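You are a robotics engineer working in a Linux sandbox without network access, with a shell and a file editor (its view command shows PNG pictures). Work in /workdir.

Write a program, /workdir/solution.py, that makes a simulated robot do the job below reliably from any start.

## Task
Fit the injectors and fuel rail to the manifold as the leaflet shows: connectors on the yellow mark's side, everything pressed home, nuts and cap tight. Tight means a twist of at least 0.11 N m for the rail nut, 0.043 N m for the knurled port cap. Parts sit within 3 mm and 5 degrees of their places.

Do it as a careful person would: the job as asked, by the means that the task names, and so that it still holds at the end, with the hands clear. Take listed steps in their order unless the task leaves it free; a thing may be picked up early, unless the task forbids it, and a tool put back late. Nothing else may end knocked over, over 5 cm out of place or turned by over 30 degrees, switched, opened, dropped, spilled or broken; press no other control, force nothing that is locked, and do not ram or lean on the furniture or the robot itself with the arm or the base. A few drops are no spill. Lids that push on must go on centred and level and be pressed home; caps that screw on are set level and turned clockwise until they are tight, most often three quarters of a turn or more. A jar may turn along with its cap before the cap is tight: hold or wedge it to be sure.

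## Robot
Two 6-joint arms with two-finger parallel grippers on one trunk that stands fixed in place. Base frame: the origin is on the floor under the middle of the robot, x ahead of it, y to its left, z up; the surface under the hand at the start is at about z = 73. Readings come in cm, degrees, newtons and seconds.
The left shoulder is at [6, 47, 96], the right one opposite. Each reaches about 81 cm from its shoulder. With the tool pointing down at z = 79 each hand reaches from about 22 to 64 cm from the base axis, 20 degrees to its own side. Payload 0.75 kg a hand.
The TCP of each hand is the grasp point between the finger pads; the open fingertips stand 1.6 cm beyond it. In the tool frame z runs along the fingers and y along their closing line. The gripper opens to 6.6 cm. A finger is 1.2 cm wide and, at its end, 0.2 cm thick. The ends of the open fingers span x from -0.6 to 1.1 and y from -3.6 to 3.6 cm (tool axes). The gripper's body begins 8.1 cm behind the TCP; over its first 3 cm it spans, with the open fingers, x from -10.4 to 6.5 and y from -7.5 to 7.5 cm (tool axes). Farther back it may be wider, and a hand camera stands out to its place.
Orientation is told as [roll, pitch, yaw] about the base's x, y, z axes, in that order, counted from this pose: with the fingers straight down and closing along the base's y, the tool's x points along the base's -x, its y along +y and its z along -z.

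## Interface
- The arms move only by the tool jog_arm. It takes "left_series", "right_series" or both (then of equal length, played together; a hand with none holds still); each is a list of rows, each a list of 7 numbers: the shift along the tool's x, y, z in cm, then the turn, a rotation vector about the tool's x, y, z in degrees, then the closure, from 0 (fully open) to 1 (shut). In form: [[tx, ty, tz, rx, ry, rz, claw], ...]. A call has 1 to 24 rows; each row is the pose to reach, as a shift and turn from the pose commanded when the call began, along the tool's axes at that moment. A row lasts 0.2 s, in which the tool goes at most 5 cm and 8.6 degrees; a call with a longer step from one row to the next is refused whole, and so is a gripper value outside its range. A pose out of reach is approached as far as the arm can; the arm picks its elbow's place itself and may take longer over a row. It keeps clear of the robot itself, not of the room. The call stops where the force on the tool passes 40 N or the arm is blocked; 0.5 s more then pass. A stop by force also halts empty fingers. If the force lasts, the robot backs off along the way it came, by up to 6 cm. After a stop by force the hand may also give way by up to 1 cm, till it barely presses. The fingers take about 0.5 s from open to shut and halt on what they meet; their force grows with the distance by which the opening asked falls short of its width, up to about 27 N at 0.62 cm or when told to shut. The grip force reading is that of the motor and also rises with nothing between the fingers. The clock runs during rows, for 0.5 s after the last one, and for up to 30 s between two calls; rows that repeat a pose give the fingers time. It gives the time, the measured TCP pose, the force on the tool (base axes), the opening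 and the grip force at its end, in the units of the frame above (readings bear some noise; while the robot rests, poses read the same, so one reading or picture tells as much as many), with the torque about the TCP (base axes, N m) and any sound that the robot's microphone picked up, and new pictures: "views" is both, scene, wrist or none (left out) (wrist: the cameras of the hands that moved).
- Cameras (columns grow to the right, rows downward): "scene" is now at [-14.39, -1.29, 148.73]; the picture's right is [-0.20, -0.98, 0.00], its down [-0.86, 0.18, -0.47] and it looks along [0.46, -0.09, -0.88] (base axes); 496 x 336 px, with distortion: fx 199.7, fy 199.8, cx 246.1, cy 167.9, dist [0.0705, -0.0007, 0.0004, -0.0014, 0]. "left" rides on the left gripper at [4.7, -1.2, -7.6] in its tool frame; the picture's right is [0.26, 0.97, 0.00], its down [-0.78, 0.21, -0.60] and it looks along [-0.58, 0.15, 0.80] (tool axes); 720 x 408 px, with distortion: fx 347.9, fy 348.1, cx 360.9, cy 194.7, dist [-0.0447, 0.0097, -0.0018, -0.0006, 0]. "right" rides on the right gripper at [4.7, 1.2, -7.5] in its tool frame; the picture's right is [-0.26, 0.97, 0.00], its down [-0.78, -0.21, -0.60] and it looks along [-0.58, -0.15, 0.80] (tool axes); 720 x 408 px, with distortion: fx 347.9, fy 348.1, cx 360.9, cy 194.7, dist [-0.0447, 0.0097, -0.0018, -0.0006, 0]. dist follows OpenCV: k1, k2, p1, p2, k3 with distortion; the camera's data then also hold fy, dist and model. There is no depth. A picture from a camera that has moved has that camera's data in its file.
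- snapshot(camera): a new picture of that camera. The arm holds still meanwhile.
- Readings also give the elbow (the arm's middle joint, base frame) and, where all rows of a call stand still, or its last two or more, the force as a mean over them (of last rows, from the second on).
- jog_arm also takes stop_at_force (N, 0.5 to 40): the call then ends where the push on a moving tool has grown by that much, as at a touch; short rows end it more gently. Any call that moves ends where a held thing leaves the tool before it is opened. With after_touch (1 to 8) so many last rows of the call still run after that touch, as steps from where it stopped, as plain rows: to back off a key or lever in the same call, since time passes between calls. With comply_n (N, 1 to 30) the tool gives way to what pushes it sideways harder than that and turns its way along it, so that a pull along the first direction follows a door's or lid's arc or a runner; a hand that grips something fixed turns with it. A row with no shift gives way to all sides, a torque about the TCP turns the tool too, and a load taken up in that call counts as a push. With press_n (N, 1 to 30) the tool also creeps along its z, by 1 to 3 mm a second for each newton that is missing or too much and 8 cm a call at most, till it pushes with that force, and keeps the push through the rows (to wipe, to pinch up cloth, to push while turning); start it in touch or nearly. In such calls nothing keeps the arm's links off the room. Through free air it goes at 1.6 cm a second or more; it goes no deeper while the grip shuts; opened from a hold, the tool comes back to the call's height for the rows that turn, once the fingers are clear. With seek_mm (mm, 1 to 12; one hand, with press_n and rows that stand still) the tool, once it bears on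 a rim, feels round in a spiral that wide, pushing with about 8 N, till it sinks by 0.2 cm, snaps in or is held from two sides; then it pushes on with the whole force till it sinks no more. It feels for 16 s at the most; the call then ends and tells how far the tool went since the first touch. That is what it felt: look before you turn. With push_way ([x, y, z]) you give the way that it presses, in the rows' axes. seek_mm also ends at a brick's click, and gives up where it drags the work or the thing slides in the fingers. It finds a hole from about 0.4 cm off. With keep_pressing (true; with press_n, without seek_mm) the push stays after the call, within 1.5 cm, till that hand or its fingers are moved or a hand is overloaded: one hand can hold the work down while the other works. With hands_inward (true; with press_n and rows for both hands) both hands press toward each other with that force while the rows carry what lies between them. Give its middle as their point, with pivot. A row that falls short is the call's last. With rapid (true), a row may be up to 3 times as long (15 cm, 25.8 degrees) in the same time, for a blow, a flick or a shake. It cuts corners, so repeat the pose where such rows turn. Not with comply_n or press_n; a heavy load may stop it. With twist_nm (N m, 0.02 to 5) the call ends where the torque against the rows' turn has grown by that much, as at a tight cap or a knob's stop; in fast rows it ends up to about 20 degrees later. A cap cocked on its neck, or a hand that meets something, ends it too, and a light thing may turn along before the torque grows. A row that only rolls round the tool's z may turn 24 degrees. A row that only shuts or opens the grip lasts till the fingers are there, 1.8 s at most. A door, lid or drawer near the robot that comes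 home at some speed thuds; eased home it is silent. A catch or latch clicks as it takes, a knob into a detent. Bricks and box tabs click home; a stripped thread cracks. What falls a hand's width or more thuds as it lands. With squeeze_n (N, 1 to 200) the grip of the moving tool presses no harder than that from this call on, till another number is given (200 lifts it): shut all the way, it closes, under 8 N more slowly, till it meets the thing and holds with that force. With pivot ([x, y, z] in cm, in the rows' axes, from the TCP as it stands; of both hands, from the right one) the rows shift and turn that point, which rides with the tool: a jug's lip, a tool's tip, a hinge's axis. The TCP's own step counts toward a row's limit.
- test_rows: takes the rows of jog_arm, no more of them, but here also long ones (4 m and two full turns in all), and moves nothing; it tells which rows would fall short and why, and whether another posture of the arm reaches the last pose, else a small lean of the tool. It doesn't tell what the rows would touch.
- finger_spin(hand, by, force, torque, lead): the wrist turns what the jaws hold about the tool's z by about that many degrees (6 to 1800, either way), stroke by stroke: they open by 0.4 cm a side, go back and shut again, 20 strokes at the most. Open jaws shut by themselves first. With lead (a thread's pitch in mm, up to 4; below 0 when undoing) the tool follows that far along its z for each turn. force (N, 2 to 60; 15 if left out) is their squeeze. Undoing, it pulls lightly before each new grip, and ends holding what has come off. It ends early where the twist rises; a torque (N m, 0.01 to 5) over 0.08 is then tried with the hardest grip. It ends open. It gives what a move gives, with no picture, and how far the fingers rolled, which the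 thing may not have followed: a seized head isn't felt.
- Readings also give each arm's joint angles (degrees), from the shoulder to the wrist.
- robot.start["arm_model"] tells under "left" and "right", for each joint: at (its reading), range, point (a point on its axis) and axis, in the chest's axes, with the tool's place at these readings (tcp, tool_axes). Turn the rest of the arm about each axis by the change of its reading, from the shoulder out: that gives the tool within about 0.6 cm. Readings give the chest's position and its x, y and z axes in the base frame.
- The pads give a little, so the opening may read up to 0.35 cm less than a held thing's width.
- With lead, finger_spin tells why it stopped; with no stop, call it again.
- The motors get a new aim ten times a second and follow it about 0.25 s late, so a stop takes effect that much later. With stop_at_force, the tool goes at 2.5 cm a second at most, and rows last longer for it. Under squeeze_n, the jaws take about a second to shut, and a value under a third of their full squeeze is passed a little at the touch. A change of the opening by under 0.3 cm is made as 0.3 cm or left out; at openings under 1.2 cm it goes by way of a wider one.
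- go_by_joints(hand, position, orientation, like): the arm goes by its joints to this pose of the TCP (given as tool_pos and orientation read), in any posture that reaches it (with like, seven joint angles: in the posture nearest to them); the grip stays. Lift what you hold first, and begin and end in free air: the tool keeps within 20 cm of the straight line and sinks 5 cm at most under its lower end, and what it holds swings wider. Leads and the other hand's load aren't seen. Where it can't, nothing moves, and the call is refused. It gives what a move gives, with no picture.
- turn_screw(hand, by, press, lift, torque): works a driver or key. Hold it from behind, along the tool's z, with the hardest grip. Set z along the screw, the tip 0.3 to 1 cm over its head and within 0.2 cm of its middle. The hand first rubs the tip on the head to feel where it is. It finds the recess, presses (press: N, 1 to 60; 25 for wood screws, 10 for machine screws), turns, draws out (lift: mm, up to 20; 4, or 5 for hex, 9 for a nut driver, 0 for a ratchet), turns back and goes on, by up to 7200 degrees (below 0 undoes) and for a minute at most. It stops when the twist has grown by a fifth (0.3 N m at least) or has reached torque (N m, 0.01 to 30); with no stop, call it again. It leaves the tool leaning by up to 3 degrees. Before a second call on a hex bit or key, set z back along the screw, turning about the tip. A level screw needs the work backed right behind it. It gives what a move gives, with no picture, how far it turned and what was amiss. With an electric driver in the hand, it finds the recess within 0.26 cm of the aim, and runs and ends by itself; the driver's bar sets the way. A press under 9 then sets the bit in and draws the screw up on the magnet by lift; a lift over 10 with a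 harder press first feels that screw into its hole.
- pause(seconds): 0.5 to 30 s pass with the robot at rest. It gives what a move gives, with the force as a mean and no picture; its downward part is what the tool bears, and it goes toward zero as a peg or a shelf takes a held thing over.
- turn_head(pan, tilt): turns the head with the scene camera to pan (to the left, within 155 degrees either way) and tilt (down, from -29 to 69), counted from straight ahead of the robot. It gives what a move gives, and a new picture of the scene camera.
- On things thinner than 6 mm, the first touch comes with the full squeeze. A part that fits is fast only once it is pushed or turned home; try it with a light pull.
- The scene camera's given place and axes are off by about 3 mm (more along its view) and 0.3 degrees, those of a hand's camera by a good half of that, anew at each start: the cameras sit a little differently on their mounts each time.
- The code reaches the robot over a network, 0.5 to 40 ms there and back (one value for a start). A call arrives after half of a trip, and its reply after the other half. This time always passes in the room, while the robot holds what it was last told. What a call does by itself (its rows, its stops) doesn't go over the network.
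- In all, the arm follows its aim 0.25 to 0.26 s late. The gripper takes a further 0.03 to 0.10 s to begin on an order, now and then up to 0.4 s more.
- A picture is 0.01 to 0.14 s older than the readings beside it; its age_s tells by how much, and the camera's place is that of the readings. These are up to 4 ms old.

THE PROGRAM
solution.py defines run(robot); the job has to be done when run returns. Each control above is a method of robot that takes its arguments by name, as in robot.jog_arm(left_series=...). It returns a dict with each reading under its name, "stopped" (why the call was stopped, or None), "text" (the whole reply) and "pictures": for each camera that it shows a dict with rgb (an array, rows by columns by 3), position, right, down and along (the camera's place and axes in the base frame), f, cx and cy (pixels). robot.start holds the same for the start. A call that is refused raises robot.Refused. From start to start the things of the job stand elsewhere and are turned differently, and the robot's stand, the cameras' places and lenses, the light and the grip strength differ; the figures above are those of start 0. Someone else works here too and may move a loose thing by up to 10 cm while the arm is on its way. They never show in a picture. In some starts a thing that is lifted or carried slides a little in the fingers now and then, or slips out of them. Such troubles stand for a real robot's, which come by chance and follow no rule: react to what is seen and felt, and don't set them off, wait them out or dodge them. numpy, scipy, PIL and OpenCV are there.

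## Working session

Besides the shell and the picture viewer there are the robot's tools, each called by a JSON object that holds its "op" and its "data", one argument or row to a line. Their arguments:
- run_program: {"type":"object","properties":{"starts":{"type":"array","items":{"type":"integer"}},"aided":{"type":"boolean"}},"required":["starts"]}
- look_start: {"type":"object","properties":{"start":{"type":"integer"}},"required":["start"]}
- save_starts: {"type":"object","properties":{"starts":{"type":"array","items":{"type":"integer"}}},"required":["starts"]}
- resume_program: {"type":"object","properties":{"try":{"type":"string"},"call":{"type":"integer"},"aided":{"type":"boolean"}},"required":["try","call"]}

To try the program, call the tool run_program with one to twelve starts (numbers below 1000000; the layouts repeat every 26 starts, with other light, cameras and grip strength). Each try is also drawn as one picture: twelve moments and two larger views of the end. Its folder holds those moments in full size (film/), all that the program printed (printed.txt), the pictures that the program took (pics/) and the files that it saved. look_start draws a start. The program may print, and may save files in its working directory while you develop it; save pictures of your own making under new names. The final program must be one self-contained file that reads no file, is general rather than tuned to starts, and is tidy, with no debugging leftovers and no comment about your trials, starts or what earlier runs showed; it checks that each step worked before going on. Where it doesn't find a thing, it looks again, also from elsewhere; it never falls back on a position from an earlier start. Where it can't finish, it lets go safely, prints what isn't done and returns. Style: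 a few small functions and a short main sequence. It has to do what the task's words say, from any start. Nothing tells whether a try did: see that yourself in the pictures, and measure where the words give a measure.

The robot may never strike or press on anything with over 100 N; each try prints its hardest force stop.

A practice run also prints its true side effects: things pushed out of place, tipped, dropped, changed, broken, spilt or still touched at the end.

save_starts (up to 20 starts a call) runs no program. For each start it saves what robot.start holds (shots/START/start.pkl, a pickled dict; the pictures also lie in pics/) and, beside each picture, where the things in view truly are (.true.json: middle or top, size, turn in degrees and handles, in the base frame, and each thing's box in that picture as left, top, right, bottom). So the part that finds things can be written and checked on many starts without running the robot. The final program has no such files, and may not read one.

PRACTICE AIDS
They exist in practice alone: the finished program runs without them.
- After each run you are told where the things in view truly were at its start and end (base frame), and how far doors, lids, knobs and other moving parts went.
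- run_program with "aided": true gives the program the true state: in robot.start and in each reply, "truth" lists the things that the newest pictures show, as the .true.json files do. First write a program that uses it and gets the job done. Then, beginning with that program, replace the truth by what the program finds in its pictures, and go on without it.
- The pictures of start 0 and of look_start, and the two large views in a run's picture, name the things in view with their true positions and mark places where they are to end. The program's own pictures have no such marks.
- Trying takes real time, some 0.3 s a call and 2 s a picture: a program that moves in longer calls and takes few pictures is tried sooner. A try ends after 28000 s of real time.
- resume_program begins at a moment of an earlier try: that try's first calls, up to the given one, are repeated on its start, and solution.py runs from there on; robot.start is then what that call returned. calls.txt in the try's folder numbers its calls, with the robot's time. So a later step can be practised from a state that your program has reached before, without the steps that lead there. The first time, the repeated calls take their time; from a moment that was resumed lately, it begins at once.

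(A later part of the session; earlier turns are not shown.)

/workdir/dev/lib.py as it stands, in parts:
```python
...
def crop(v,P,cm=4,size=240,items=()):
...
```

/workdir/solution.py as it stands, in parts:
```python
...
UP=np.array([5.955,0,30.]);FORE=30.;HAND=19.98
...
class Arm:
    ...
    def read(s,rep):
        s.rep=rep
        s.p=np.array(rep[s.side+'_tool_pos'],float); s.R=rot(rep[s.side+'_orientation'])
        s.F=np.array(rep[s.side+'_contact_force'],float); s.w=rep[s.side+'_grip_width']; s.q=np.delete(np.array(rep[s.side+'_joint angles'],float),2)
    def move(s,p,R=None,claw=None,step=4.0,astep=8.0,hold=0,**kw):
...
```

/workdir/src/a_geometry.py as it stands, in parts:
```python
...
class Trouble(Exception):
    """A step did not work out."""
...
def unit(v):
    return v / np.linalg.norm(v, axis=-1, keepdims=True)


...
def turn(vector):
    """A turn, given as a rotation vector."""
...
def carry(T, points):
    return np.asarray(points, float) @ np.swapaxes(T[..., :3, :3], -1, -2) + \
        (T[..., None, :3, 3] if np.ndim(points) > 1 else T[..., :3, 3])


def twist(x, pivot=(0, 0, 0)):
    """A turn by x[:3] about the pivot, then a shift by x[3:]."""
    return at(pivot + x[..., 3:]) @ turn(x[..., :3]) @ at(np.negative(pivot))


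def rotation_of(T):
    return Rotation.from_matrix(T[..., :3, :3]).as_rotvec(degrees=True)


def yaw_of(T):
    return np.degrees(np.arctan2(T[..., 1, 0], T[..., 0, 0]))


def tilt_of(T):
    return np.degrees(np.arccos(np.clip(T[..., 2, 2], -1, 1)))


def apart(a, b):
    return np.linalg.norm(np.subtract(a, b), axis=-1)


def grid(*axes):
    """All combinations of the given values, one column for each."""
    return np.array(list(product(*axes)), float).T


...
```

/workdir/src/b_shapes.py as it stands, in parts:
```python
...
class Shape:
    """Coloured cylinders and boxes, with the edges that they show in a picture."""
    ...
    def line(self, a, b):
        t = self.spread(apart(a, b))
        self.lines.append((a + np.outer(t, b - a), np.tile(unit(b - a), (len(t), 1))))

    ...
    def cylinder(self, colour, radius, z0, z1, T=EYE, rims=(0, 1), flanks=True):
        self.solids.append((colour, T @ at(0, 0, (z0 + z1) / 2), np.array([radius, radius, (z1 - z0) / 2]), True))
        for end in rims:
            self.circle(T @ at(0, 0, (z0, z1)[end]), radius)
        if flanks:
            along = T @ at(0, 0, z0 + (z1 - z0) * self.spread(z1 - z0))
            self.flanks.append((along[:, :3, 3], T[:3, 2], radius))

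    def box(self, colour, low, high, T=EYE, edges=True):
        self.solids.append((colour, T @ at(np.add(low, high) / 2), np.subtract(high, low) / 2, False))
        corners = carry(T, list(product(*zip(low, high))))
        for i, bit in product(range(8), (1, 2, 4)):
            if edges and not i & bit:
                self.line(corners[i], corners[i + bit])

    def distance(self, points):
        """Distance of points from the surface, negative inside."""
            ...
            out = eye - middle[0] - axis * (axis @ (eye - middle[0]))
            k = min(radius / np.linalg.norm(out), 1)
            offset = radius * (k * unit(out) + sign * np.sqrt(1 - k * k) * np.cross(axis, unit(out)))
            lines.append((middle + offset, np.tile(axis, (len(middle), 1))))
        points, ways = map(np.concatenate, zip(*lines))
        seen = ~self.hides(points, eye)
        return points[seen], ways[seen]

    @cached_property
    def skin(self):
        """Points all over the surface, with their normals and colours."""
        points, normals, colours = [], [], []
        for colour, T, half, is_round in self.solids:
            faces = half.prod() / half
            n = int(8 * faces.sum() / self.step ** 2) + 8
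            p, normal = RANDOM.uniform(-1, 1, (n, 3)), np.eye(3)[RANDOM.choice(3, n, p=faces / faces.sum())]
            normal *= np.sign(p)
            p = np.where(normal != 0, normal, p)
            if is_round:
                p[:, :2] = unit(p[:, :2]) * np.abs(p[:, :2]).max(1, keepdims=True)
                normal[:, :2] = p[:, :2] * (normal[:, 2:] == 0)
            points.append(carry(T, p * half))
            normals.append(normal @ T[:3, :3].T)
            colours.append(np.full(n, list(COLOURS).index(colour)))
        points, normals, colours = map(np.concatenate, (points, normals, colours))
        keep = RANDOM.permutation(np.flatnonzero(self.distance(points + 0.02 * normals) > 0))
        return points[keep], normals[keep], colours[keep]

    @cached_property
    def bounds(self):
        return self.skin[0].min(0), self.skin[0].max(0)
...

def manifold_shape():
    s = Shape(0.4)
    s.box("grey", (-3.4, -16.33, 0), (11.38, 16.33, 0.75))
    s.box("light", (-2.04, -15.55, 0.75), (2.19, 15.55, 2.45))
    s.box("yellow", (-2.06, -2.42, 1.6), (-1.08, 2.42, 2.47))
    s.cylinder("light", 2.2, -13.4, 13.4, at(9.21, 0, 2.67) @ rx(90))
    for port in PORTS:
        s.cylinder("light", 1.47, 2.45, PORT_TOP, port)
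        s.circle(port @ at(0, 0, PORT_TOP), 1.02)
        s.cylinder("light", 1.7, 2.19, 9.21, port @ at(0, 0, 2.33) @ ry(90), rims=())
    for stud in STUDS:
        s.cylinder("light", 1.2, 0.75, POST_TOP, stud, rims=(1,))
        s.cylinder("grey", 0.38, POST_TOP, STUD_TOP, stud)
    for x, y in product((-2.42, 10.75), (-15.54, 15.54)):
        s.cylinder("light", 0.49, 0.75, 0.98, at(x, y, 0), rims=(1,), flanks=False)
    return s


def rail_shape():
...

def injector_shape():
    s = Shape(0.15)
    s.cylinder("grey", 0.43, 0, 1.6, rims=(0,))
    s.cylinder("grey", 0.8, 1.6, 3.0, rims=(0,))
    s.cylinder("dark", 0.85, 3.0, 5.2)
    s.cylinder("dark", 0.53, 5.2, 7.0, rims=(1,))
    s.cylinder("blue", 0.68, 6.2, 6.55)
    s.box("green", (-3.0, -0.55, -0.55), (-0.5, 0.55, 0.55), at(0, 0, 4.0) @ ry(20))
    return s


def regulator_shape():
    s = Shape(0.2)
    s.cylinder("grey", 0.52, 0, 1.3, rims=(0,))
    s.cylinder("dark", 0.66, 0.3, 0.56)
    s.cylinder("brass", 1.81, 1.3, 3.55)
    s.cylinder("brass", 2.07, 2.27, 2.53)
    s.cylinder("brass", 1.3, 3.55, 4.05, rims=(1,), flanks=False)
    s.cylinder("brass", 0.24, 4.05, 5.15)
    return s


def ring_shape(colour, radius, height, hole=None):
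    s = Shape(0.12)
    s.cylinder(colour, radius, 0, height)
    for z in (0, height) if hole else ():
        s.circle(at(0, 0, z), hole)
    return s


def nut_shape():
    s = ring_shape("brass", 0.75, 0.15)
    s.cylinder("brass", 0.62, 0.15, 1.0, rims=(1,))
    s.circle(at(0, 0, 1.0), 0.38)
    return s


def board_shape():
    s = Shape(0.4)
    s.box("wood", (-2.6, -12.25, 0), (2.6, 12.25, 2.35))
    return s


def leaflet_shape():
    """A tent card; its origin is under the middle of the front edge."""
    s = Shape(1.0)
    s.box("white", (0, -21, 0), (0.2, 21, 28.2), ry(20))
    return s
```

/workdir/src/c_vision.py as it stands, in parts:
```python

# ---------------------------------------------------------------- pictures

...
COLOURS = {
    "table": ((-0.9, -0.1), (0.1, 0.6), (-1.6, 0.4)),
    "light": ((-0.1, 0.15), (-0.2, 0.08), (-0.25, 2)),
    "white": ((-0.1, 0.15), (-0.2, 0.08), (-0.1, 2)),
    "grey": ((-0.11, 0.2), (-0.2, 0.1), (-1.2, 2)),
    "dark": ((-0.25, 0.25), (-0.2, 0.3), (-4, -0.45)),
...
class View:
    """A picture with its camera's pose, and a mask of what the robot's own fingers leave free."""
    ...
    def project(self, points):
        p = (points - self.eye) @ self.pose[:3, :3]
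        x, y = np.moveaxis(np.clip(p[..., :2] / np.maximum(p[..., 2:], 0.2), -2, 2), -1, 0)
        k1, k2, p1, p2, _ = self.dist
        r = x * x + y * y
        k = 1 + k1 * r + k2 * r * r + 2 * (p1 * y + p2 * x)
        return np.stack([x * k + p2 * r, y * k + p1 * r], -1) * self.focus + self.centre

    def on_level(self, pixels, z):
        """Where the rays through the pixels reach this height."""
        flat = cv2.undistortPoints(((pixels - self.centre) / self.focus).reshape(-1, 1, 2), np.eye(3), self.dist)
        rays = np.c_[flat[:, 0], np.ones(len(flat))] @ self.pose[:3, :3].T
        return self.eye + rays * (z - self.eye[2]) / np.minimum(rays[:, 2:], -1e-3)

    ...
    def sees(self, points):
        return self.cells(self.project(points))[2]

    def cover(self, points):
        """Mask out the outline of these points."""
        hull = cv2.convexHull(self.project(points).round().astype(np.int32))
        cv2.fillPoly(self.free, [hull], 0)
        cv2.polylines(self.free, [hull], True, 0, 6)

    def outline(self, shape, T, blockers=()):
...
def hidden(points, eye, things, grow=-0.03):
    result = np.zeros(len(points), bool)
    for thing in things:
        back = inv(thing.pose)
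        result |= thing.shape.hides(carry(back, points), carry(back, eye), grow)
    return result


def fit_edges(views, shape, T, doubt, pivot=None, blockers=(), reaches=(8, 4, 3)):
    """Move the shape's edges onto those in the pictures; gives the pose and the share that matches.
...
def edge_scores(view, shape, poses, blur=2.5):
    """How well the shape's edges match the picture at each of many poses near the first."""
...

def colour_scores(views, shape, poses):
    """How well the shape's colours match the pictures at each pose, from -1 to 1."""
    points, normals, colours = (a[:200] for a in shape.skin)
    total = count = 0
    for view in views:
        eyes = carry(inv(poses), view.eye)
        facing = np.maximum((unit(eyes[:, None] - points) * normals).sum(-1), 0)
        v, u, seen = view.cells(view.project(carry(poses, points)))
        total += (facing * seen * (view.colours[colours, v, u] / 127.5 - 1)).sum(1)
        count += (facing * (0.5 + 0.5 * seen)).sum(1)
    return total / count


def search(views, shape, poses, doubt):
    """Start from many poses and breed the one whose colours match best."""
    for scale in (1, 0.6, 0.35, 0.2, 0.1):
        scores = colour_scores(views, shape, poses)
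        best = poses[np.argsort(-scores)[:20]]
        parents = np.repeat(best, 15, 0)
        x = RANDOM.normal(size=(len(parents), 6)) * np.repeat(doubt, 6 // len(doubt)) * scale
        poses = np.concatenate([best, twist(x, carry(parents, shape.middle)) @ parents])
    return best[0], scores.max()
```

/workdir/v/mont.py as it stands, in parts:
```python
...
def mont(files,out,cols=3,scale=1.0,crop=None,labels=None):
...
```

View /workdir/v/a.png

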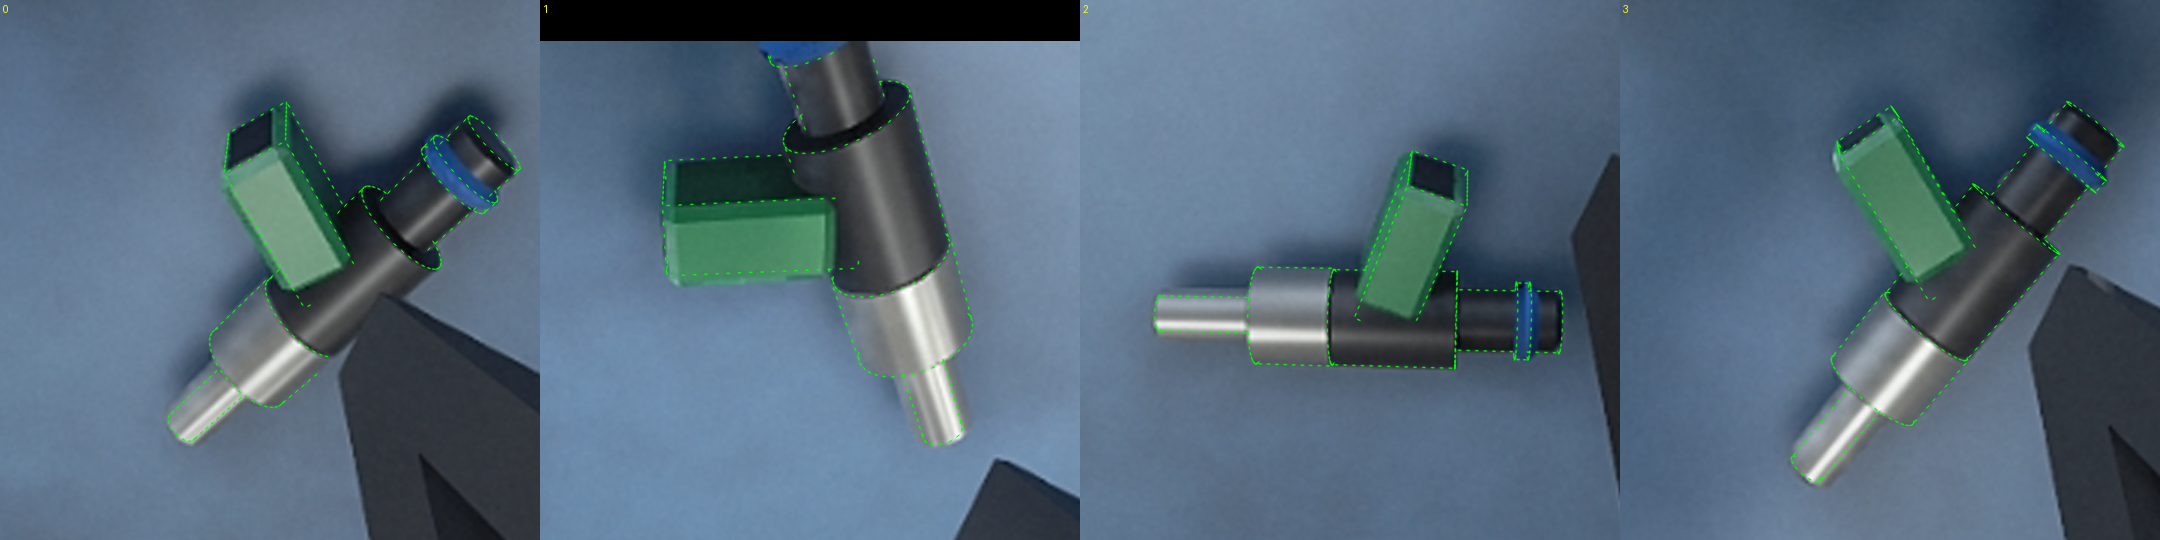

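```bash
cd /workdir && python3 - <<'E'
s=open('src/b_shapes.py').read()
a=s.index('def injector_shape');b=s.index('def regulator_shape')
s=s[:a]+'''def injector_shape():
    s = Shape(0.15)
    s.cylinder("grey", 0.43, 0, 1.75, rims=(0,))
    s.cylinder("grey", 0.83, 1.75, 3.1, rims=(0,))
    s.cylinder("dark", 0.84, 3.1, 5.25)
    s.cylinder("dark", 0.52, 5.25, 7.0, rims=(1,))
    s.cylinder("blue", 0.66, 6.24, 6.52)
    s.box("green", (-2.8, -0.72, -0.56), (-0.42, 0.72, 0.56), at(0, 0, 3.92) @ ry(20))
    return s


'''+s[b:]
s=s.replace('''    @cached_property
    def bounds(self):
        return self.skin[0].min(0), self.skin[0].max(0)
''','''    @cached_property
    def hulls(self):
        """The corners of each solid."""
        rim = np.concatenate([carry(rz(np.arange(0, 360, 30)), (1, 0, z)) for z in (-1, 1)])
        cube = grid(*[(-1, 1)] * 3).T
        return [carry(T, half * (rim if is_round else cube)) for _, T, half, is_round in self.solids]

    @cached_property
    def corners(self):
        return np.concatenate(self.hulls)

    @cached_property
    def bounds(self):
        return self.corners.min(0), self.corners.max(0)
''')
open('src/b_shapes.py','w').write(s)
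s=open('src/c_vision.py').read()
a=s.index('def colour_scores');
s=s[:a]+'''def colour_scores(views, shape, poses):
    """How well the shape's colours fill its outline, and end there, at each pose: from -1 to 1."""
    points, normals, colours = (a[:240] for a in shape.skin)
    total = count = 0
    for view in views:
        sight = carry(inv(poses), view.eye)[:, None] - points
        facing = (unit(sight) * normals).sum(-1)
        rim = np.abs(facing) < 0.2
        weights = np.where(rim, 0.6, np.maximum(facing, 0))
        halo = max(1.5 * shape.step, 2.5 * np.linalg.norm(sight[0, 0]) / view.focus[0])
        v, u, seen = view.cells(view.project(carry(poses, points + halo * rim[..., None] * normals)))
        total += (weights * seen * (view.colours[colours, v, u] / 127.5 - 1) * np.where(rim, -1, 1)).sum(1)
        count += (weights * (0.5 + 0.5 * seen)).sum(1)
    return total / count


def search(views, shape, poses, doubt):
    """Start from many poses and breed the one whose colours match best, above the table."""
    for scale in (1, 0.7, 0.5, 0.3, 0.2, 0.1):
        sunk = np.maximum(TABLE - 0.1 - carry(poses, shape.corners)[..., 2].min(1), 0)
        scores = colour_scores(views, shape, poses) - 0.5 * sunk
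        best = poses[np.argsort(-scores)[:15]]
        parents = np.repeat(best, 15, 0)
        x = RANDOM.normal(size=(len(parents), 6)) * np.repeat(doubt, 6 // len(doubt)) * scale
        poses = np.concatenate([best, twist(x, carry(parents, shape.middle)) @ parents])
    return best[0], scores.max()
'''
s=s.replace('''    def cover(self, points):
        """Mask out the outline of these points."""
        hull = cv2.convexHull(self.project(points).round().astype(np.int32))
        cv2.fillPoly(self.free, [hull], 0)
        cv2.polylines(self.free, [hull], True, 0, 6)
''','''    def without(self, hulls, T):
        """The mask of free pixels, less the outlines of these convex bodies at this pose."""
        free = self.free.copy()
        for corners in hulls:
            outline = cv2.convexHull(self.project(carry(T, corners)).round().astype(np.int32))
            cv2.fillPoly(free, [outline], 0)
            cv2.polylines(free, [outline], True, 0, 5)
        return free
''')
open('src/c_vision.py','w').write(s)
E
cat > src/d_kinds.py <<'E'


# ---------------------------------------------------------------- the kinds of things, and where they are

@dataclass(eq=False)
class Kind:
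    name: str
    shape: Shape
    colour: str         # the colour by which it is spotted
    count: int
    rests: tuple = (EYE,)   # the ways it can lie on the table

    @cached_property
    def size(self):
        return apart(*self.shape.bounds)

    @cached_property
    def patch(self):
        """Middle and visible area of the part that has the telling colour."""
        points, _, colours = self.shape.skin
        points = points[colours == list(COLOURS).index(self.colour)]
        return points.mean(0), len(points) * self.shape.step ** 2 / 4

    @cached_property
    def resting(self):
        """Its poses at rest on the table, about the origin."""
        rests = np.array(self.rests) @ at(-self.shape.middle * (0, 0, 1))
        return at(0, 0, TABLE - carry(rests, self.shape.corners)[..., 2].min(1)) @ rests


ANY_WAY = (EYE, rx(90), rx(180))
MANIFOLD = Kind("manifold", manifold_shape(), "yellow", 1)
LEAFLET = Kind("leaflet", leaflet_shape(), "white", 1)
BOARD = Kind("board", board_shape(), "wood", 1)
RAIL = Kind("rail", rail_shape(), "red", 1)
REGULATOR = Kind("regulator", regulator_shape(), "brass", 1, (rx(90), rx(78), rx(107), EYE))
INJECTOR = Kind("injector", injector_shape(), "green", 4, (rx(90), rx(-90), EYE))
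SEAL = Kind("seal", ring_shape("orange", 0.93, 1.1, 0.48), "orange", 4, ANY_WAY[:2])
SPACER = Kind("spacer", ring_shape("light", 0.9, 2.5, 0.39), "light", 2, ANY_WAY[:2])
NUT = Kind("nut", nut_shape(), "brass", 2, ANY_WAY)
CAP = Kind("cap", ring_shape("dark", 0.78, 1.5), "dark", 1, ANY_WAY)
LOOSE = (RAIL, REGULATOR, BOARD, INJECTOR, SEAL, SPACER, NUT, CAP)


@dataclass(eq=False)
class Thing:
    kind: Kind
    pose: np.ndarray
    fitted: bool = False

    @property
    def shape(self):
        return self.kind.shape

    @property
    def middle(self):
        return carry(self.pose, self.shape.middle)


def base_plate():
    s = Shape(10)
    s.box("dark", (-30, -70, TABLE), (18, 70, 83.5))
    return Thing(Kind("robot's base", s, "dark", 1), EYE, True)


def clearance(things, points, radii, cap=3.0):
    """The least gap, up to cap, between the table or the things and each set of balls."""
    gaps = np.minimum(points[..., 2] - TABLE, cap + radii)
    low, high = points.reshape(-1, 3).min(0), points.reshape(-1, 3).max(0)
    for thing in things:
        corners = carry(thing.pose, thing.shape.corners)
        a, b = corners.min(0) - cap - radii.max(), corners.max(0) + cap + radii.max()
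        if (a < high).all() and (b > low).all():
            near = ((points > a) & (points < b)).all(-1)
            gaps[near] = np.minimum(gaps[near], thing.shape.distance(carry(inv(thing.pose), points[near])))
    return (gaps - radii).min(-1)


def spots(kind, view, things):
    """Places on the table where the picture shows a patch like the kind's that no known thing explains."""
    mask = view.colours[list(COLOURS).index(kind.colour)] > 127
    for thing in things:
        if kind not in (INJECTOR, SEAL) or thing.kind not in (MANIFOLD, BOARD):
            mask &= view.without(thing.shape.hulls, thing.pose) > 0
    _, _, stats, middles = cv2.connectedComponentsWithStats((mask & (view.free > 0)).astype(np.uint8))
    places = view.on_level(middles, carry(kind.resting[0], kind.patch[0])[2])
    share = stats[:, cv2.CC_STAT_AREA] * (apart(places, view.eye) / view.focus[0]) ** 2 / kind.patch[1]
    on_table = (np.abs(places[:, :2] - (55, 0)) < (42, 75)).all(1)
    return places[1:][(on_table & (share > 0.15) & (share < 3))[1:]]


def locate(kind, views, place, things):
    """The pose and the score of a thing of this kind whose telling patch is seen near the place."""
    views = [v for v in views if v.sees(place) and not hidden((place + UP / 2)[None], v.eye, things)[0]]
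    views = sorted(views, key=lambda v: apart(v.eye, place) / v.focus[0])[:3]
    if not views:
        return EYE, -1.0
    n, spread = 1200, 0.07 * kind.size
    poses = rz(RANDOM.uniform(0, 360, n)) @ kind.resting[RANDOM.integers(len(kind.rests), size=n)]
    aside = place - carry(poses, kind.patch[0]) + RANDOM.normal(size=(n, 3)) * spread
    poses = at(aside * (1, 1, 0)) @ poses
    flat = kind in (MANIFOLD, LEAFLET, BOARD, RAIL)
    doubt = np.array((0.1, 0.1, 6, spread, spread, 0.02) if flat else (12, 12, 12, spread, spread, spread))
    if not flat:
        sight = views[0].eye - place
        poses[::4] = at(np.outer(RANDOM.uniform(0, 3, n // 4), sight / sight[2])) @ poses[::4]
    T, score = search(views, kind.shape, poses, doubt)
    T, match = fit_edges(views, kind.shape, T, doubt / 2, blockers=things, reaches=(5, 3))
    return T, score * match


def find(kind, views, things, least=0.2):
    """Add the missing things of this kind, as far as the pictures show them."""
    places = [place for view in views for place in spots(kind, view, things)]
    found = []
    while places:
        votes = [(apart(places, place) < 0.2 * kind.size + 0.5) for place in places]
        group = max(votes, key=np.sum)
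        found.append(locate(kind, views, np.median(np.array(places)[group], 0), things))
        places = list(np.array(places)[~group])
    for T, score in sorted(found, key=lambda f: -f[1]):
        known, new = [t for t in things if t.kind is kind], Thing(kind, T)
        if score > least and len(known) < kind.count and all(apart(t.middle, new.middle) > 1.2 for t in known):
            things.append(new)
    return found
E
cat > src/e_arm.py <<'E'


# ---------------------------------------------------------------- an arm with its hand and camera

LIMITS = np.array([(-120, 120), (-95, 66), (24, 170), (-135, 135), (10, 122), (-172, 172)])
PLAY = np.array([0.1, 0.7, 0.38, 0.13, 0.17, 0.1])      # how far each joint trails its aim
UPPER_ARM, FOREARM, HAND = at(5.955, 0, 30), at(0, 0, 30), at(0, 0, 19.98)
WIDE = 6.6
PAD_X, TIP_Z = 0.37, 1.65       # middle of the fingertips' edge, in the tool frame


def finger_hulls(opening):
    """Convex pieces of the two fingers, as the hand's camera sees them."""
    blade = [(0.87, 0.04, 1.78), (-0.12, 0, 1.66), (-2.54, 0.67, -5), (2.07, 2.95, -4.5), (-2.54, 3.5, -5),
             (2.4, 0.6, -4.5)]
    hump = [(x, y, z) for x, z in ((3.2, -4.9), (3.5, -5.7), (3, -6.7), (0, -7), (0, -5)) for y in (0.6, 3)]
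    return [np.add(piece, (0, opening / 2, 0)) * (1, side, 1) for piece in (blade, hump) for side in (1, -1)]


def finger_shape(opening):
    s = Shape(0.15)
    for a, b, c, d in (blade[:4] for blade in finger_hulls(opening)[:2]):
        for start, end in ((a, b), (b, b + 0.7 * (c - b)), (a, a + 0.6 * (d - a))):
            s.line(start, end)
    return s


@lru_cache
def hand_balls(opening):
    """Balls that fill the hand, the fingertips first: their middles and radii."""
    balls = []
    for back in (0.1, 0.4, 0.7, 1.1, 1.6, 2.2, 3, 4, 5.2, 6.6, 8):
        r = min(0.08 + 0.18 * back, 1.5)
        low, high = -0.12 - 0.36 * back + 0.8 * r, 0.87 + 0.24 * back + (back > 6) * 0.8 - 0.8 * r
        for x, side in product(np.linspace(low, high, 3), (1, -1)):
            balls.append((x, side * (opening / 2 + r + 0.08 * back), TIP_Z - back, r))
    balls += [(x, y, z, 2.2) for x, y, z in product(np.linspace(-8.7, 4.8, 5), np.linspace(-5.8, 5.8, 4), (-9.8, -13))]
    balls += [(0, 0, z, 5) for z in (-17, -22)]
    return np.array(balls)[:, :3], np.array(balls)[:, 3]


class Arm:
    def __init__(self, robot, side, things):
        self.robot, self.side, self.things = robot, side, things
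        self.sign = 1 if side == "left" else -1
        self.shoulder = np.array([6, 47 * self.sign, 96.0])
        self.errors = np.zeros(18)      # of the joints' zeros, the shoulder's place and the tool's
        self.sightings = []
        self.opening, self.held, self.grip = WIDE, None, EYE
        self.read(robot.start)
        self.aim = self.q.copy()
        self.mount = inv(self.read_pose) @ View(robot.start["pictures"][side]).pose

    # ------------------------------------------------ kinematics

    def forward(self, q, errors=np.zeros(18)):
        a = np.moveaxis(q + errors[:6], -1, 0)
        return (at(self.shoulder) @ twist(errors[6:12]) @ rz(a[0]) @ ry(a[1]) @ UPPER_ARM @ ry(a[2]) @ FOREARM
                @ rz(a[3]) @ ry(a[4]) @ rz(a[5]) @ HAND @ twist(errors[12:]))

    def backward(self, T, errors=np.zeros(18)):
        """Joint angles for a pose; where it is out of reach, the elbow comes out straight."""
        T = inv(at(self.shoulder) @ twist(errors[6:12])) @ T @ inv(HAND @ twist(errors[12:]))
        x, y, z = np.moveaxis(T[..., :3, 3], -1, 0)
        upper, crook, fore = np.hypot(5.955, 30), np.arctan2(5.955, 30), FOREARM[2, 3]
        bend = np.arccos(np.clip((x * x + y * y + z * z - upper ** 2 - fore ** 2) / (2 * upper * fore), -1, 1))
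        rise = np.arctan2(np.hypot(x, y), z) - np.arctan2(fore * np.sin(bend), upper + fore * np.cos(bend))
        q = [np.degrees(a) for a in (np.arctan2(y, x), rise - crook, bend + crook)]
        M = ry(-q[1] - q[2]) @ rz(-q[0]) @ T
        q += [np.degrees(np.arctan2(M[..., 1, 2], M[..., 0, 2])), tilt_of(M),
              np.degrees(np.arctan2(M[..., 2, 1], -M[..., 2, 0]))]
        return np.stack(q, -1) - errors[:6]

    def joints(self, T):
        return self.backward(T, self.errors)

    def margin(self, T):
        """Degrees left to the nearest joint limit; negative if the pose cannot be taken."""
        q = self.joints(T)
        return np.minimum(q - LIMITS[:, 0], LIMITS[:, 1] - q).min(-1)

    @property
    def pose(self):
        return self.forward(self.q, self.errors)

    def room(self, poses, opening=None, skip=(), cap=3.0):
        """The gap that the hand, with what it holds, has at each pose."""
        points, radii = hand_balls(round(self.opening if opening is None else opening, 1))
        if self.held and self.held not in skip:
            load = carry(inv(self.grip), self.held.shape.skin[0][:80])
            points, radii = np.r_[points, load], np.r_[radii, np.zeros(len(load))]
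        things = [t for t in self.things if t is not self.held and t not in skip]
        return clearance(things, carry(poses, points), radii, cap)

    # ------------------------------------------------ moves

    def read(self, reply):
        self.reply = reply
        roll, pitch, yaw = reply[self.side + "_orientation"]
        self.read_pose = at(reply[self.side + "_tool_pos"]) @ rz(yaw) @ ry(pitch) @ rx(roll) @ DOWN
        self.q = self.backward(self.read_pose)
        self.width = reply[self.side + "_grip_width"]

    def send(self, aims, claw=None, **options):
        """One call that takes the joints' aims through these values."""
        claw = (1.0 if self.held else 1 - self.opening / WIDE) if claw is None else claw
        steps = inv(self.forward(self.aim)) @ self.forward(aims)
        rows = np.c_[steps[:, :3, 3], rotation_of(steps), np.full(len(aims), claw)]
        before = self.q
        self.read(self.robot.jog_arm(**{self.side + "_series": rows.tolist()}, **options))
        moved = np.sign(self.q - before) * (np.abs(self.q - before) > 0.15)
        self.aim = aims[-1] + 0.3 * np.abs(moved) * (self.q + moved * PLAY - aims[-1])
        if self.reply["stopped"] or "press_n" in options:
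            self.aim = self.q.copy()

    def follow(self, path, pace=3.5, **options):
        """Take the joints along a dense path, with each aim a little ahead to make up for friction."""
        poses = self.forward(np.r_[[self.q], path])
        steps = inv(poses[:-1]) @ poses[1:]
        effort = np.cumsum(np.maximum(np.linalg.norm(steps[:, :3, 3], axis=1) / pace,
                                      np.linalg.norm(rotation_of(steps), axis=1) / min(6.5, 4 * pace)))
        marks = np.linspace(0, effort[-1], int(effort[-1]) + 2)
        path = np.array([np.interp(marks, np.r_[0, effort], joint) for joint in np.r_[[self.q], path].T]).T
        aims = path[1:] + PLAY * np.clip(np.diff(path, axis=0) / 0.06, -1, 1)
        for part in np.array_split(aims, len(aims) // 25 + 1):
            self.send(part, **options)
            if self.reply["stopped"]:
                return

    def slide(self, T, pace=1.5, **options):
        """Move the tool in a straight line."""
        start, share = self.pose, np.linspace(0, 1, 21)[1:, None]
        way = np.r_[rotation_of(T @ inv(start)), T[:3, 3] - start[:3, 3]]
        path = twist(share * way, start[:3, 3]) @ start
        if self.margin(path).min() < min(self.margin(start), 0) - 6:
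            raise Trouble(f"the {self.side} arm cannot reach that far")
        self.follow(self.joints(path), pace, **options)

    def settle(self, T, within=0.06):
        """Correct until the readings show the fingertips at their place."""
        for _ in range(8):
            if apart(self.pose[:3, 3], T[:3, 3]) < within:
                break
            self.slide(T)

    def travel(self, T, opening=None):
        """Go to a pose by the joints, lifting the arm over whatever is in the way."""
        wider = max(self.opening, opening or 0)
        goal, lift = self.joints(T), np.array([0, -7, 0, 0, 0, 0])
        need = min(2.5, *self.room(np.array([self.pose, T]), wider)) - 0.2
        routes = []
        for up, down in sorted(product(range(6), repeat=2), key=sum):
            stops = [self.q, self.q + up * lift, goal + down * lift, goal]
            path = np.concatenate([np.linspace(a, b, int(np.abs(b - a).max() / 2) + 2)[1:]
                                   for a, b in zip(stops, stops[1:])])
            routes.append((self.room(self.forward(path, self.errors), wider).min(), path))
            if routes[-1][0] > need:
                break
        self.opening = opening or self.opening
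        self.follow(max(routes, key=lambda route: route[0])[1], 2.5 if self.held else 3.5)
        if self.reply["stopped"]:
            raise Trouble(f"the {self.side} arm was stopped: {self.reply['stopped']}")

    def park(self):
        self.travel(at(27, 55 * self.sign, 103) @ DOWN, WIDE)

    # ------------------------------------------------ looking

    def snap(self):
        self.read(self.robot.snapshot(camera=self.side))
        view = View(self.reply["pictures"][self.side])
        view.pose = self.pose @ self.mount
        view.free = view.without(finger_hulls(self.width), self.pose)
        view.q = self.q
        return view

    def viewpoints(self, point, distance, least_room=2.5):
        """Tool poses from which the camera has the point in clear sight, just past the fingertips."""
        lean, aside, roll = grid((-20, 0, 18, 35, 50), (-20, 0, 20), range(-180, 180, 45))
        toward = point - self.shoulder
        poses = rz(np.degrees(np.arctan2(toward[1], toward[0]))) @ ry(-lean) @ rx(aside) @ DOWN @ rz(roll)
        eye = self.mount[:3, 3]
        poses = at(point) @ poses @ at(-eye - distance * unit((PAD_X, 0, 3.0) - eye))
        eyes = carry(poses, eye)
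        poses = poses[(self.margin(poses) > 3) & (unit(eyes - point)[:, 2] > 0.55)]
        if len(poses):
            poses = poses[self.room(poses, WIDE, cap=least_room + 1) > least_room]
        return poses

    def fit_mount(self, views):
        """Find how the camera truly sits on the hand, from where it shows the open fingers."""
        for view in views:
            view.pose, view.free = self.mount, np.ones_like(view.free)
        fingers, _ = fit_edges(views, finger_shape(WIDE), EYE, (0.17, 0.17), self.mount[:3, 3],
                               reaches=(24, 16, 10, 6, 4, 3))
        self.mount = inv(fingers) @ self.mount

    def sight(self, view, manifold):
        """Learn the arm's errors from where a picture shows the manifold."""
        T, tool, known = manifold.pose, self.forward(view.q, self.errors)[:3, 3], len(self.sightings)
        view.pose = self.forward(view.q, self.errors) @ self.mount
        if known < 4:
            turns = np.r_[[(0, 0, 0)], grid(*[np.linspace(-8, 8, 21)] * 3).T] / (1 if known < 2 else 2)
            poses = at(tool) @ turn(turns) @ at(-tool) @ T
            T = poses[edge_scores(view, manifold.shape, poses).argmax()]
        T, match = fit_edges([view], manifold.shape, T, (2, 0.7), tool, reaches=(12, 8, 5, 3, 3))
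        points = view.outline(manifold.shape, T)[0]
        if match < 0.5 or len(points) < 200:
            return match
        points = points[RANDOM.permutation(len(points))[:20]]
        self.sightings.append((view.q, carry(manifold.pose @ inv(T), points), unit(carry(inv(view.pose), points))))
        q, points, rays = map(np.array, zip(*self.sightings))
        doubt = np.repeat((1, 4, 0.5, 1.5, 0.1, 0.15), 3)

        def misfit(errors):
            seen = unit(carry(inv(self.forward(q, errors) @ self.mount), points))
            return np.r_[(seen - rays).ravel() / 0.005, errors / doubt]

        self.errors = least_squares(misfit, self.errors, loss="soft_l1").x
        return match
E
cat > src/f_bench.py <<'E'


# ---------------------------------------------------------------- getting to know the bench

class Bench:
    """The robot, its arms and all that it knows to be on the table."""

    def __init__(self, robot):
        self.robot, self.things = robot, [base_plate()]
        self.arms = [Arm(robot, side, self.things) for side in ("left", "right")]
        self.busy = None

    def all(self, kind):
        return [thing for thing in self.things if thing.kind is kind]

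    @property
    def manifold(self):
        return self.all(MANIFOLD)[0]

    def use(self, arm):
        """Only one arm is over the table at a time."""
        if self.busy not in (None, arm):
            self.busy.park()
        self.busy = arm
        return arm

    def overview(self):
        """Find the big things with the head's camera."""
        for arm in self.arms:
            arm.park()
        views = []
        for pan, tilt in ((0, 50), (-12, 44), (12, 56)):
            views.append(View(self.robot.turn_head(pan=pan, tilt=tilt)["pictures"]["scene"]))
            for kind in (LEAFLET, MANIFOLD):
                if not self.all(kind):
                    find(kind, views, self.things, 0.1)
            if self.all(LEAFLET) and self.all(MANIFOLD):
                return views
        raise Trouble("the manifold and its leaflet were not found")

    def calibrate(self, arm):
        """Look at the manifold in many postures, to learn where the hand truly is."""
        self.use(arm)
        targets = carry(self.manifold.pose, grid((2,), (0, 6 * arm.sign), (4,)).T)
        poses = np.concatenate([arm.viewpoints(target, 30, 6) for target in targets])
        q = arm.joints(poses) * (1, 1, 1, 1.5, 1.5, 0.7)
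        novelty, views = 1000 - apart(q, np.median(q, 0)), []
        while len(arm.sightings) < 9:
            if len(views) > 16:
                raise Trouble(f"the {arm.side} camera does not make out the manifold")
            k = novelty.argmax()
            novelty = np.minimum(novelty, apart(q, q[k]))
            arm.travel(poses[k], WIDE)
            views.append(arm.snap())
            if len(views) == 1:
                arm.fit_mount([arm.snap()])
            match = arm.sight(views[-1], self.manifold)
            note("sight", arm.side, match, arm.errors)
        return views

    def scan(self, arm, views):
        """Add pictures until this arm's half of the table has been seen twice over."""
        self.use(arm)
        cells = grid(np.arange(22, 80, 3), np.arange(0, 66, 3) * arm.sign, (TABLE + 1,)).T
        cells = cells[(apart(cells[:, :2], arm.shoulder[:2]) < 78) & (clearance(self.things, cells[:, None], np.zeros(1)) > 0.5)]
        poses = np.concatenate([arm.viewpoints(cell, 34) for cell in cells[::9]])
        probe = arm.snap()

        def shown(camera):
            probe.pose = camera
            seen = probe.sees(cells) & (apart(cells, probe.eye) < 50) & (unit(probe.eye - cells)[:, 2] > 0.5)
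            return seen

        sights = np.array([shown(T @ arm.mount) for T in poses])
        counts = np.zeros(len(cells))
        for _ in range(12):
            gains = sights @ np.select([counts == 0, counts == 1], [1, 0.4])
            k = gains.argmax()
            if gains[k] < 4:
                break
            arm.travel(poses[k], WIDE)
            views.append(arm.snap())
            counts += shown(views[-1].pose) & ~hidden(cells, views[-1].eye, self.things)
            sights[apart(poses[:, :3, 3], poses[k, :3, 3]) < 6] = False
            note("scan", gains[k], (counts == 0).sum(), (counts == 1).sum(), len(counts))
E
cat > dev/devtail.py <<'E'


import pickle, time, traceback
np.set_printoptions(precision=2, suppress=True, linewidth=200)
LOG = []
def note(*a):
    a = [round(float(x), 2) if isinstance(x, (float, np.floating)) else x for x in a]
    print(f"[{CALLS[0]}]", *a, flush=True)
CALLS = [0]
class Spy:
    def __init__(s, robot): s._r = robot; s.start = robot.start; s.Refused = robot.Refused
    def __getattr__(s, name):
        f = getattr(s._r, name)
        def call(**kw):
            rep = f(**kw); CALLS[0] += 1
            extra = [l for l in rep['text'].split('\n') if not l.startswith(('left_', 'right_', 'chest', 'head', 'clock', 'truth')) and 'joints allow' not in l]
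            LOG.append((CALLS[0], name, kw, {k: v for k, v in rep.items() if k not in ('pictures', 'text')}, extra))
            if extra or rep.get('stopped'): note('   !', name, rep.get('stopped'), ' | '.join(extra)[:400])
            return rep
        return call
def packviews(views):
    return [{k: v for k, v in w.__dict__.items() if k not in ('smooth', 'colours')} for w in views]
E
cat > dev/build.py <<'E'
import glob,sys
src=''.join(open(f).read() for f in sorted(glob.glob('/workdir/src/[a-y]_*.py')))
for f in sys.argv[1:]: src+=open(f).read()
open('/workdir/solution.py','w').write(src)
E
cat >> dev/lib.py <<'E'
def note(*a): print(*[round(float(x),2) if isinstance(x,(float,np.floating)) else x for x in a])
def unpack(ds):
    out=[]
    for d in ds:
        v=View.__new__(View);v.__dict__.update(d);out.append(v)
    return out
E
cat > dev/t22.py <<'E'
exec(open('/workdir/dev/lib.py').read())
ims=[]
for s in range(26):
    r=pickle.load(open(f'shots/{s}/start.pkl','rb'));v=View(r['pictures']['scene']);things=[base_plate()];t=time.time()
    o=[]
    for k in(LEAFLET,MANIFOLD):
        f=find(k,[v],things,0.0);o.append(sorted([round(x[1],2) for x in f])[::-1][:3])
    print(s,[(t.kind.name,t.pose[:3,3],round(yaw_of(t.pose))) for t in things[1:]],[list(map(float,x)) for x in o],round(time.time()-t,1))
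    ims.append(crop(v,[55,-5,76],40,300,[(t.shape,t.pose) for t in things[1:]]))
mont(ims,'v/a.png',7)
E
python3 dev/t22.py
```

```text
0 [('leaflet', array([76.44, 25.7 , 73.06]), 121), ('manifold', array([47.01, -4.69, 72.96]), 0)] [[0.51, 0.35], [0.49]] 0.4
1 [('leaflet', array([ 35.59, -57.73,  73.05]), 54), ('manifold', array([46.23,  0.04, 72.99]), 0)] [[0.24, 0.19], [0.49]] 0.3
2 [('leaflet', array([33.44, -7.08, 73.07]), -142), ('manifold', array([47.38, -4.87, 73.02]), -1)] [[0.31, 0.19], [0.48, 0.33]] 0.4
3 [('leaflet', array([ 88.13, -78.59,  73.03]), 69), ('manifold', array([ 41.88, -15.01,  72.94]), 0)] [[0.34], [0.46]] 0.2
4 [('leaflet', array([ 31.52, -13.22,  73.05]), -151), ('manifold', array([42.16, -4.38, 72.99]), 0)] [[0.25, 0.21], [0.44]] 0.3
5 [('leaflet', array([41.07, -6.89, 73.04]), -117)] [[0.36, 0.14], []] 0.2
6 [('leaflet', array([ 49.08, -52.88,  73.  ]), -155)] [[0.26, 0.25, 0.13], []] 0.3
7 [('leaflet', array([ 92.62, -45.51,  73.06]), -128), ('manifold', array([ 41.33, -10.01,  73.01]), 0)] [[0.48, 0.17], [0.43, -0.02]] 0.4
8 [('leaflet', array([ 27.46, -33.29,  73.09]), -161), ('manifold', array([ 42.11, -25.21,  72.96]), 0)] [[0.22], [0.44]] 0.2
9 [('leaflet', array([51.13,  2.02, 73.14]), 106), ('manifold', array([57.79, -8.17, 72.98]), -7)] [[0.35, 0.14], [0.3]] 0.3
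10 [('leaflet', array([30.39, -8.81, 73.09]), -131), ('manifold', array([47.34, -5.49, 73.01]), 0)] [[0.21], [0.44]] 0.2
11 [('leaflet', array([23.62, -6.05, 73.07]), -149), ('manifold', array([ 41.75, -14.97,  73.03]), 0)] [[0.31, 0.27], [0.45]] 0.3
12 [('leaflet', array([ 25.41, -20.54,  73.08]), -165), ('manifold', array([ 42.31, -24.8 ,  73.01]), 0)] [[0.29], [0.42]] 0.2
13 [('leaflet', array([105.65,  44.54,  73.06]), -86)] [[0.37, 0.17, 0.13], []] 0.3
14 [('leaflet', array([26.3 ,  0.1 , 73.06]), -137), ('manifold', array([41.66,  5.88, 73.02]), 0)] [[0.22], [0.55]] 0.2
15 [('leaflet', array([ 65.14, -31.68,  73.03]), -126)] [[0.33, 0.2, 0.14], []] 0.3
16 [('leaflet', array([ 31.13, -13.5 ,  73.06]), -155), ('manifold', array([42.03, -4.24, 73.01]), -2)] [[0.29, 0.28], [0.5]] 0.3
17 [('leaflet', array([23.81,  1.76, 73.08]), 176), ('manifold', array([36.18, -0.26, 72.97]), 0)] [[0.39], [0.54]] 0.2
18 [('leaflet', array([26.89, -3.53, 73.04]), -132), ('manifold', array([47.6 , -0.02, 72.98]), 0)] [[0.16, 0.15], [0.48]] 0.3
19 [('leaflet', array([29.9 , -8.61, 73.06]), -148), ('manifold', array([46.92, -9.51, 73.01]), 0)] [[0.31, 0.2], [0.47]] 0.3
20 [('leaflet', array([ 25.11, -16.72,  73.07]), -162), ('manifold', array([ 42.27, -14.85,  73.01]), -1)] [[0.31, 0.24], [0.42]] 0.3
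21 [('leaflet', array([ 34.49, -20.93,  73.04]), -143), ('manifold', array([46.68, -9.32, 73.02]), 0)] [[0.13], [0.49]] 0.2
22 [('leaflet', array([96.02, 60.86, 73.06]), -72), ('manifold', array([41.99, -4.91, 73.  ]), 0)] [[0.34, 0.27], [0.48]] 0.3
23 [('leaflet', array([31.36, -2.63, 73.08]), -138), ('manifold', array([46.5 ,  0.82, 72.98]), -1)] [[0.25], [0.51]] 0.2
24 [('leaflet', array([ 61.16, -54.3 ,  73.07]), -133)] [[0.19, 0.18], []] 0.2
25 [('leaflet', array([ 76.8 , -41.92,  73.07]), -141), ('manifold', array([51.9 , -9.5 , 73.05]), 0)] [[0.39, 0.16, 0.11], [0.48]] 0.4
```

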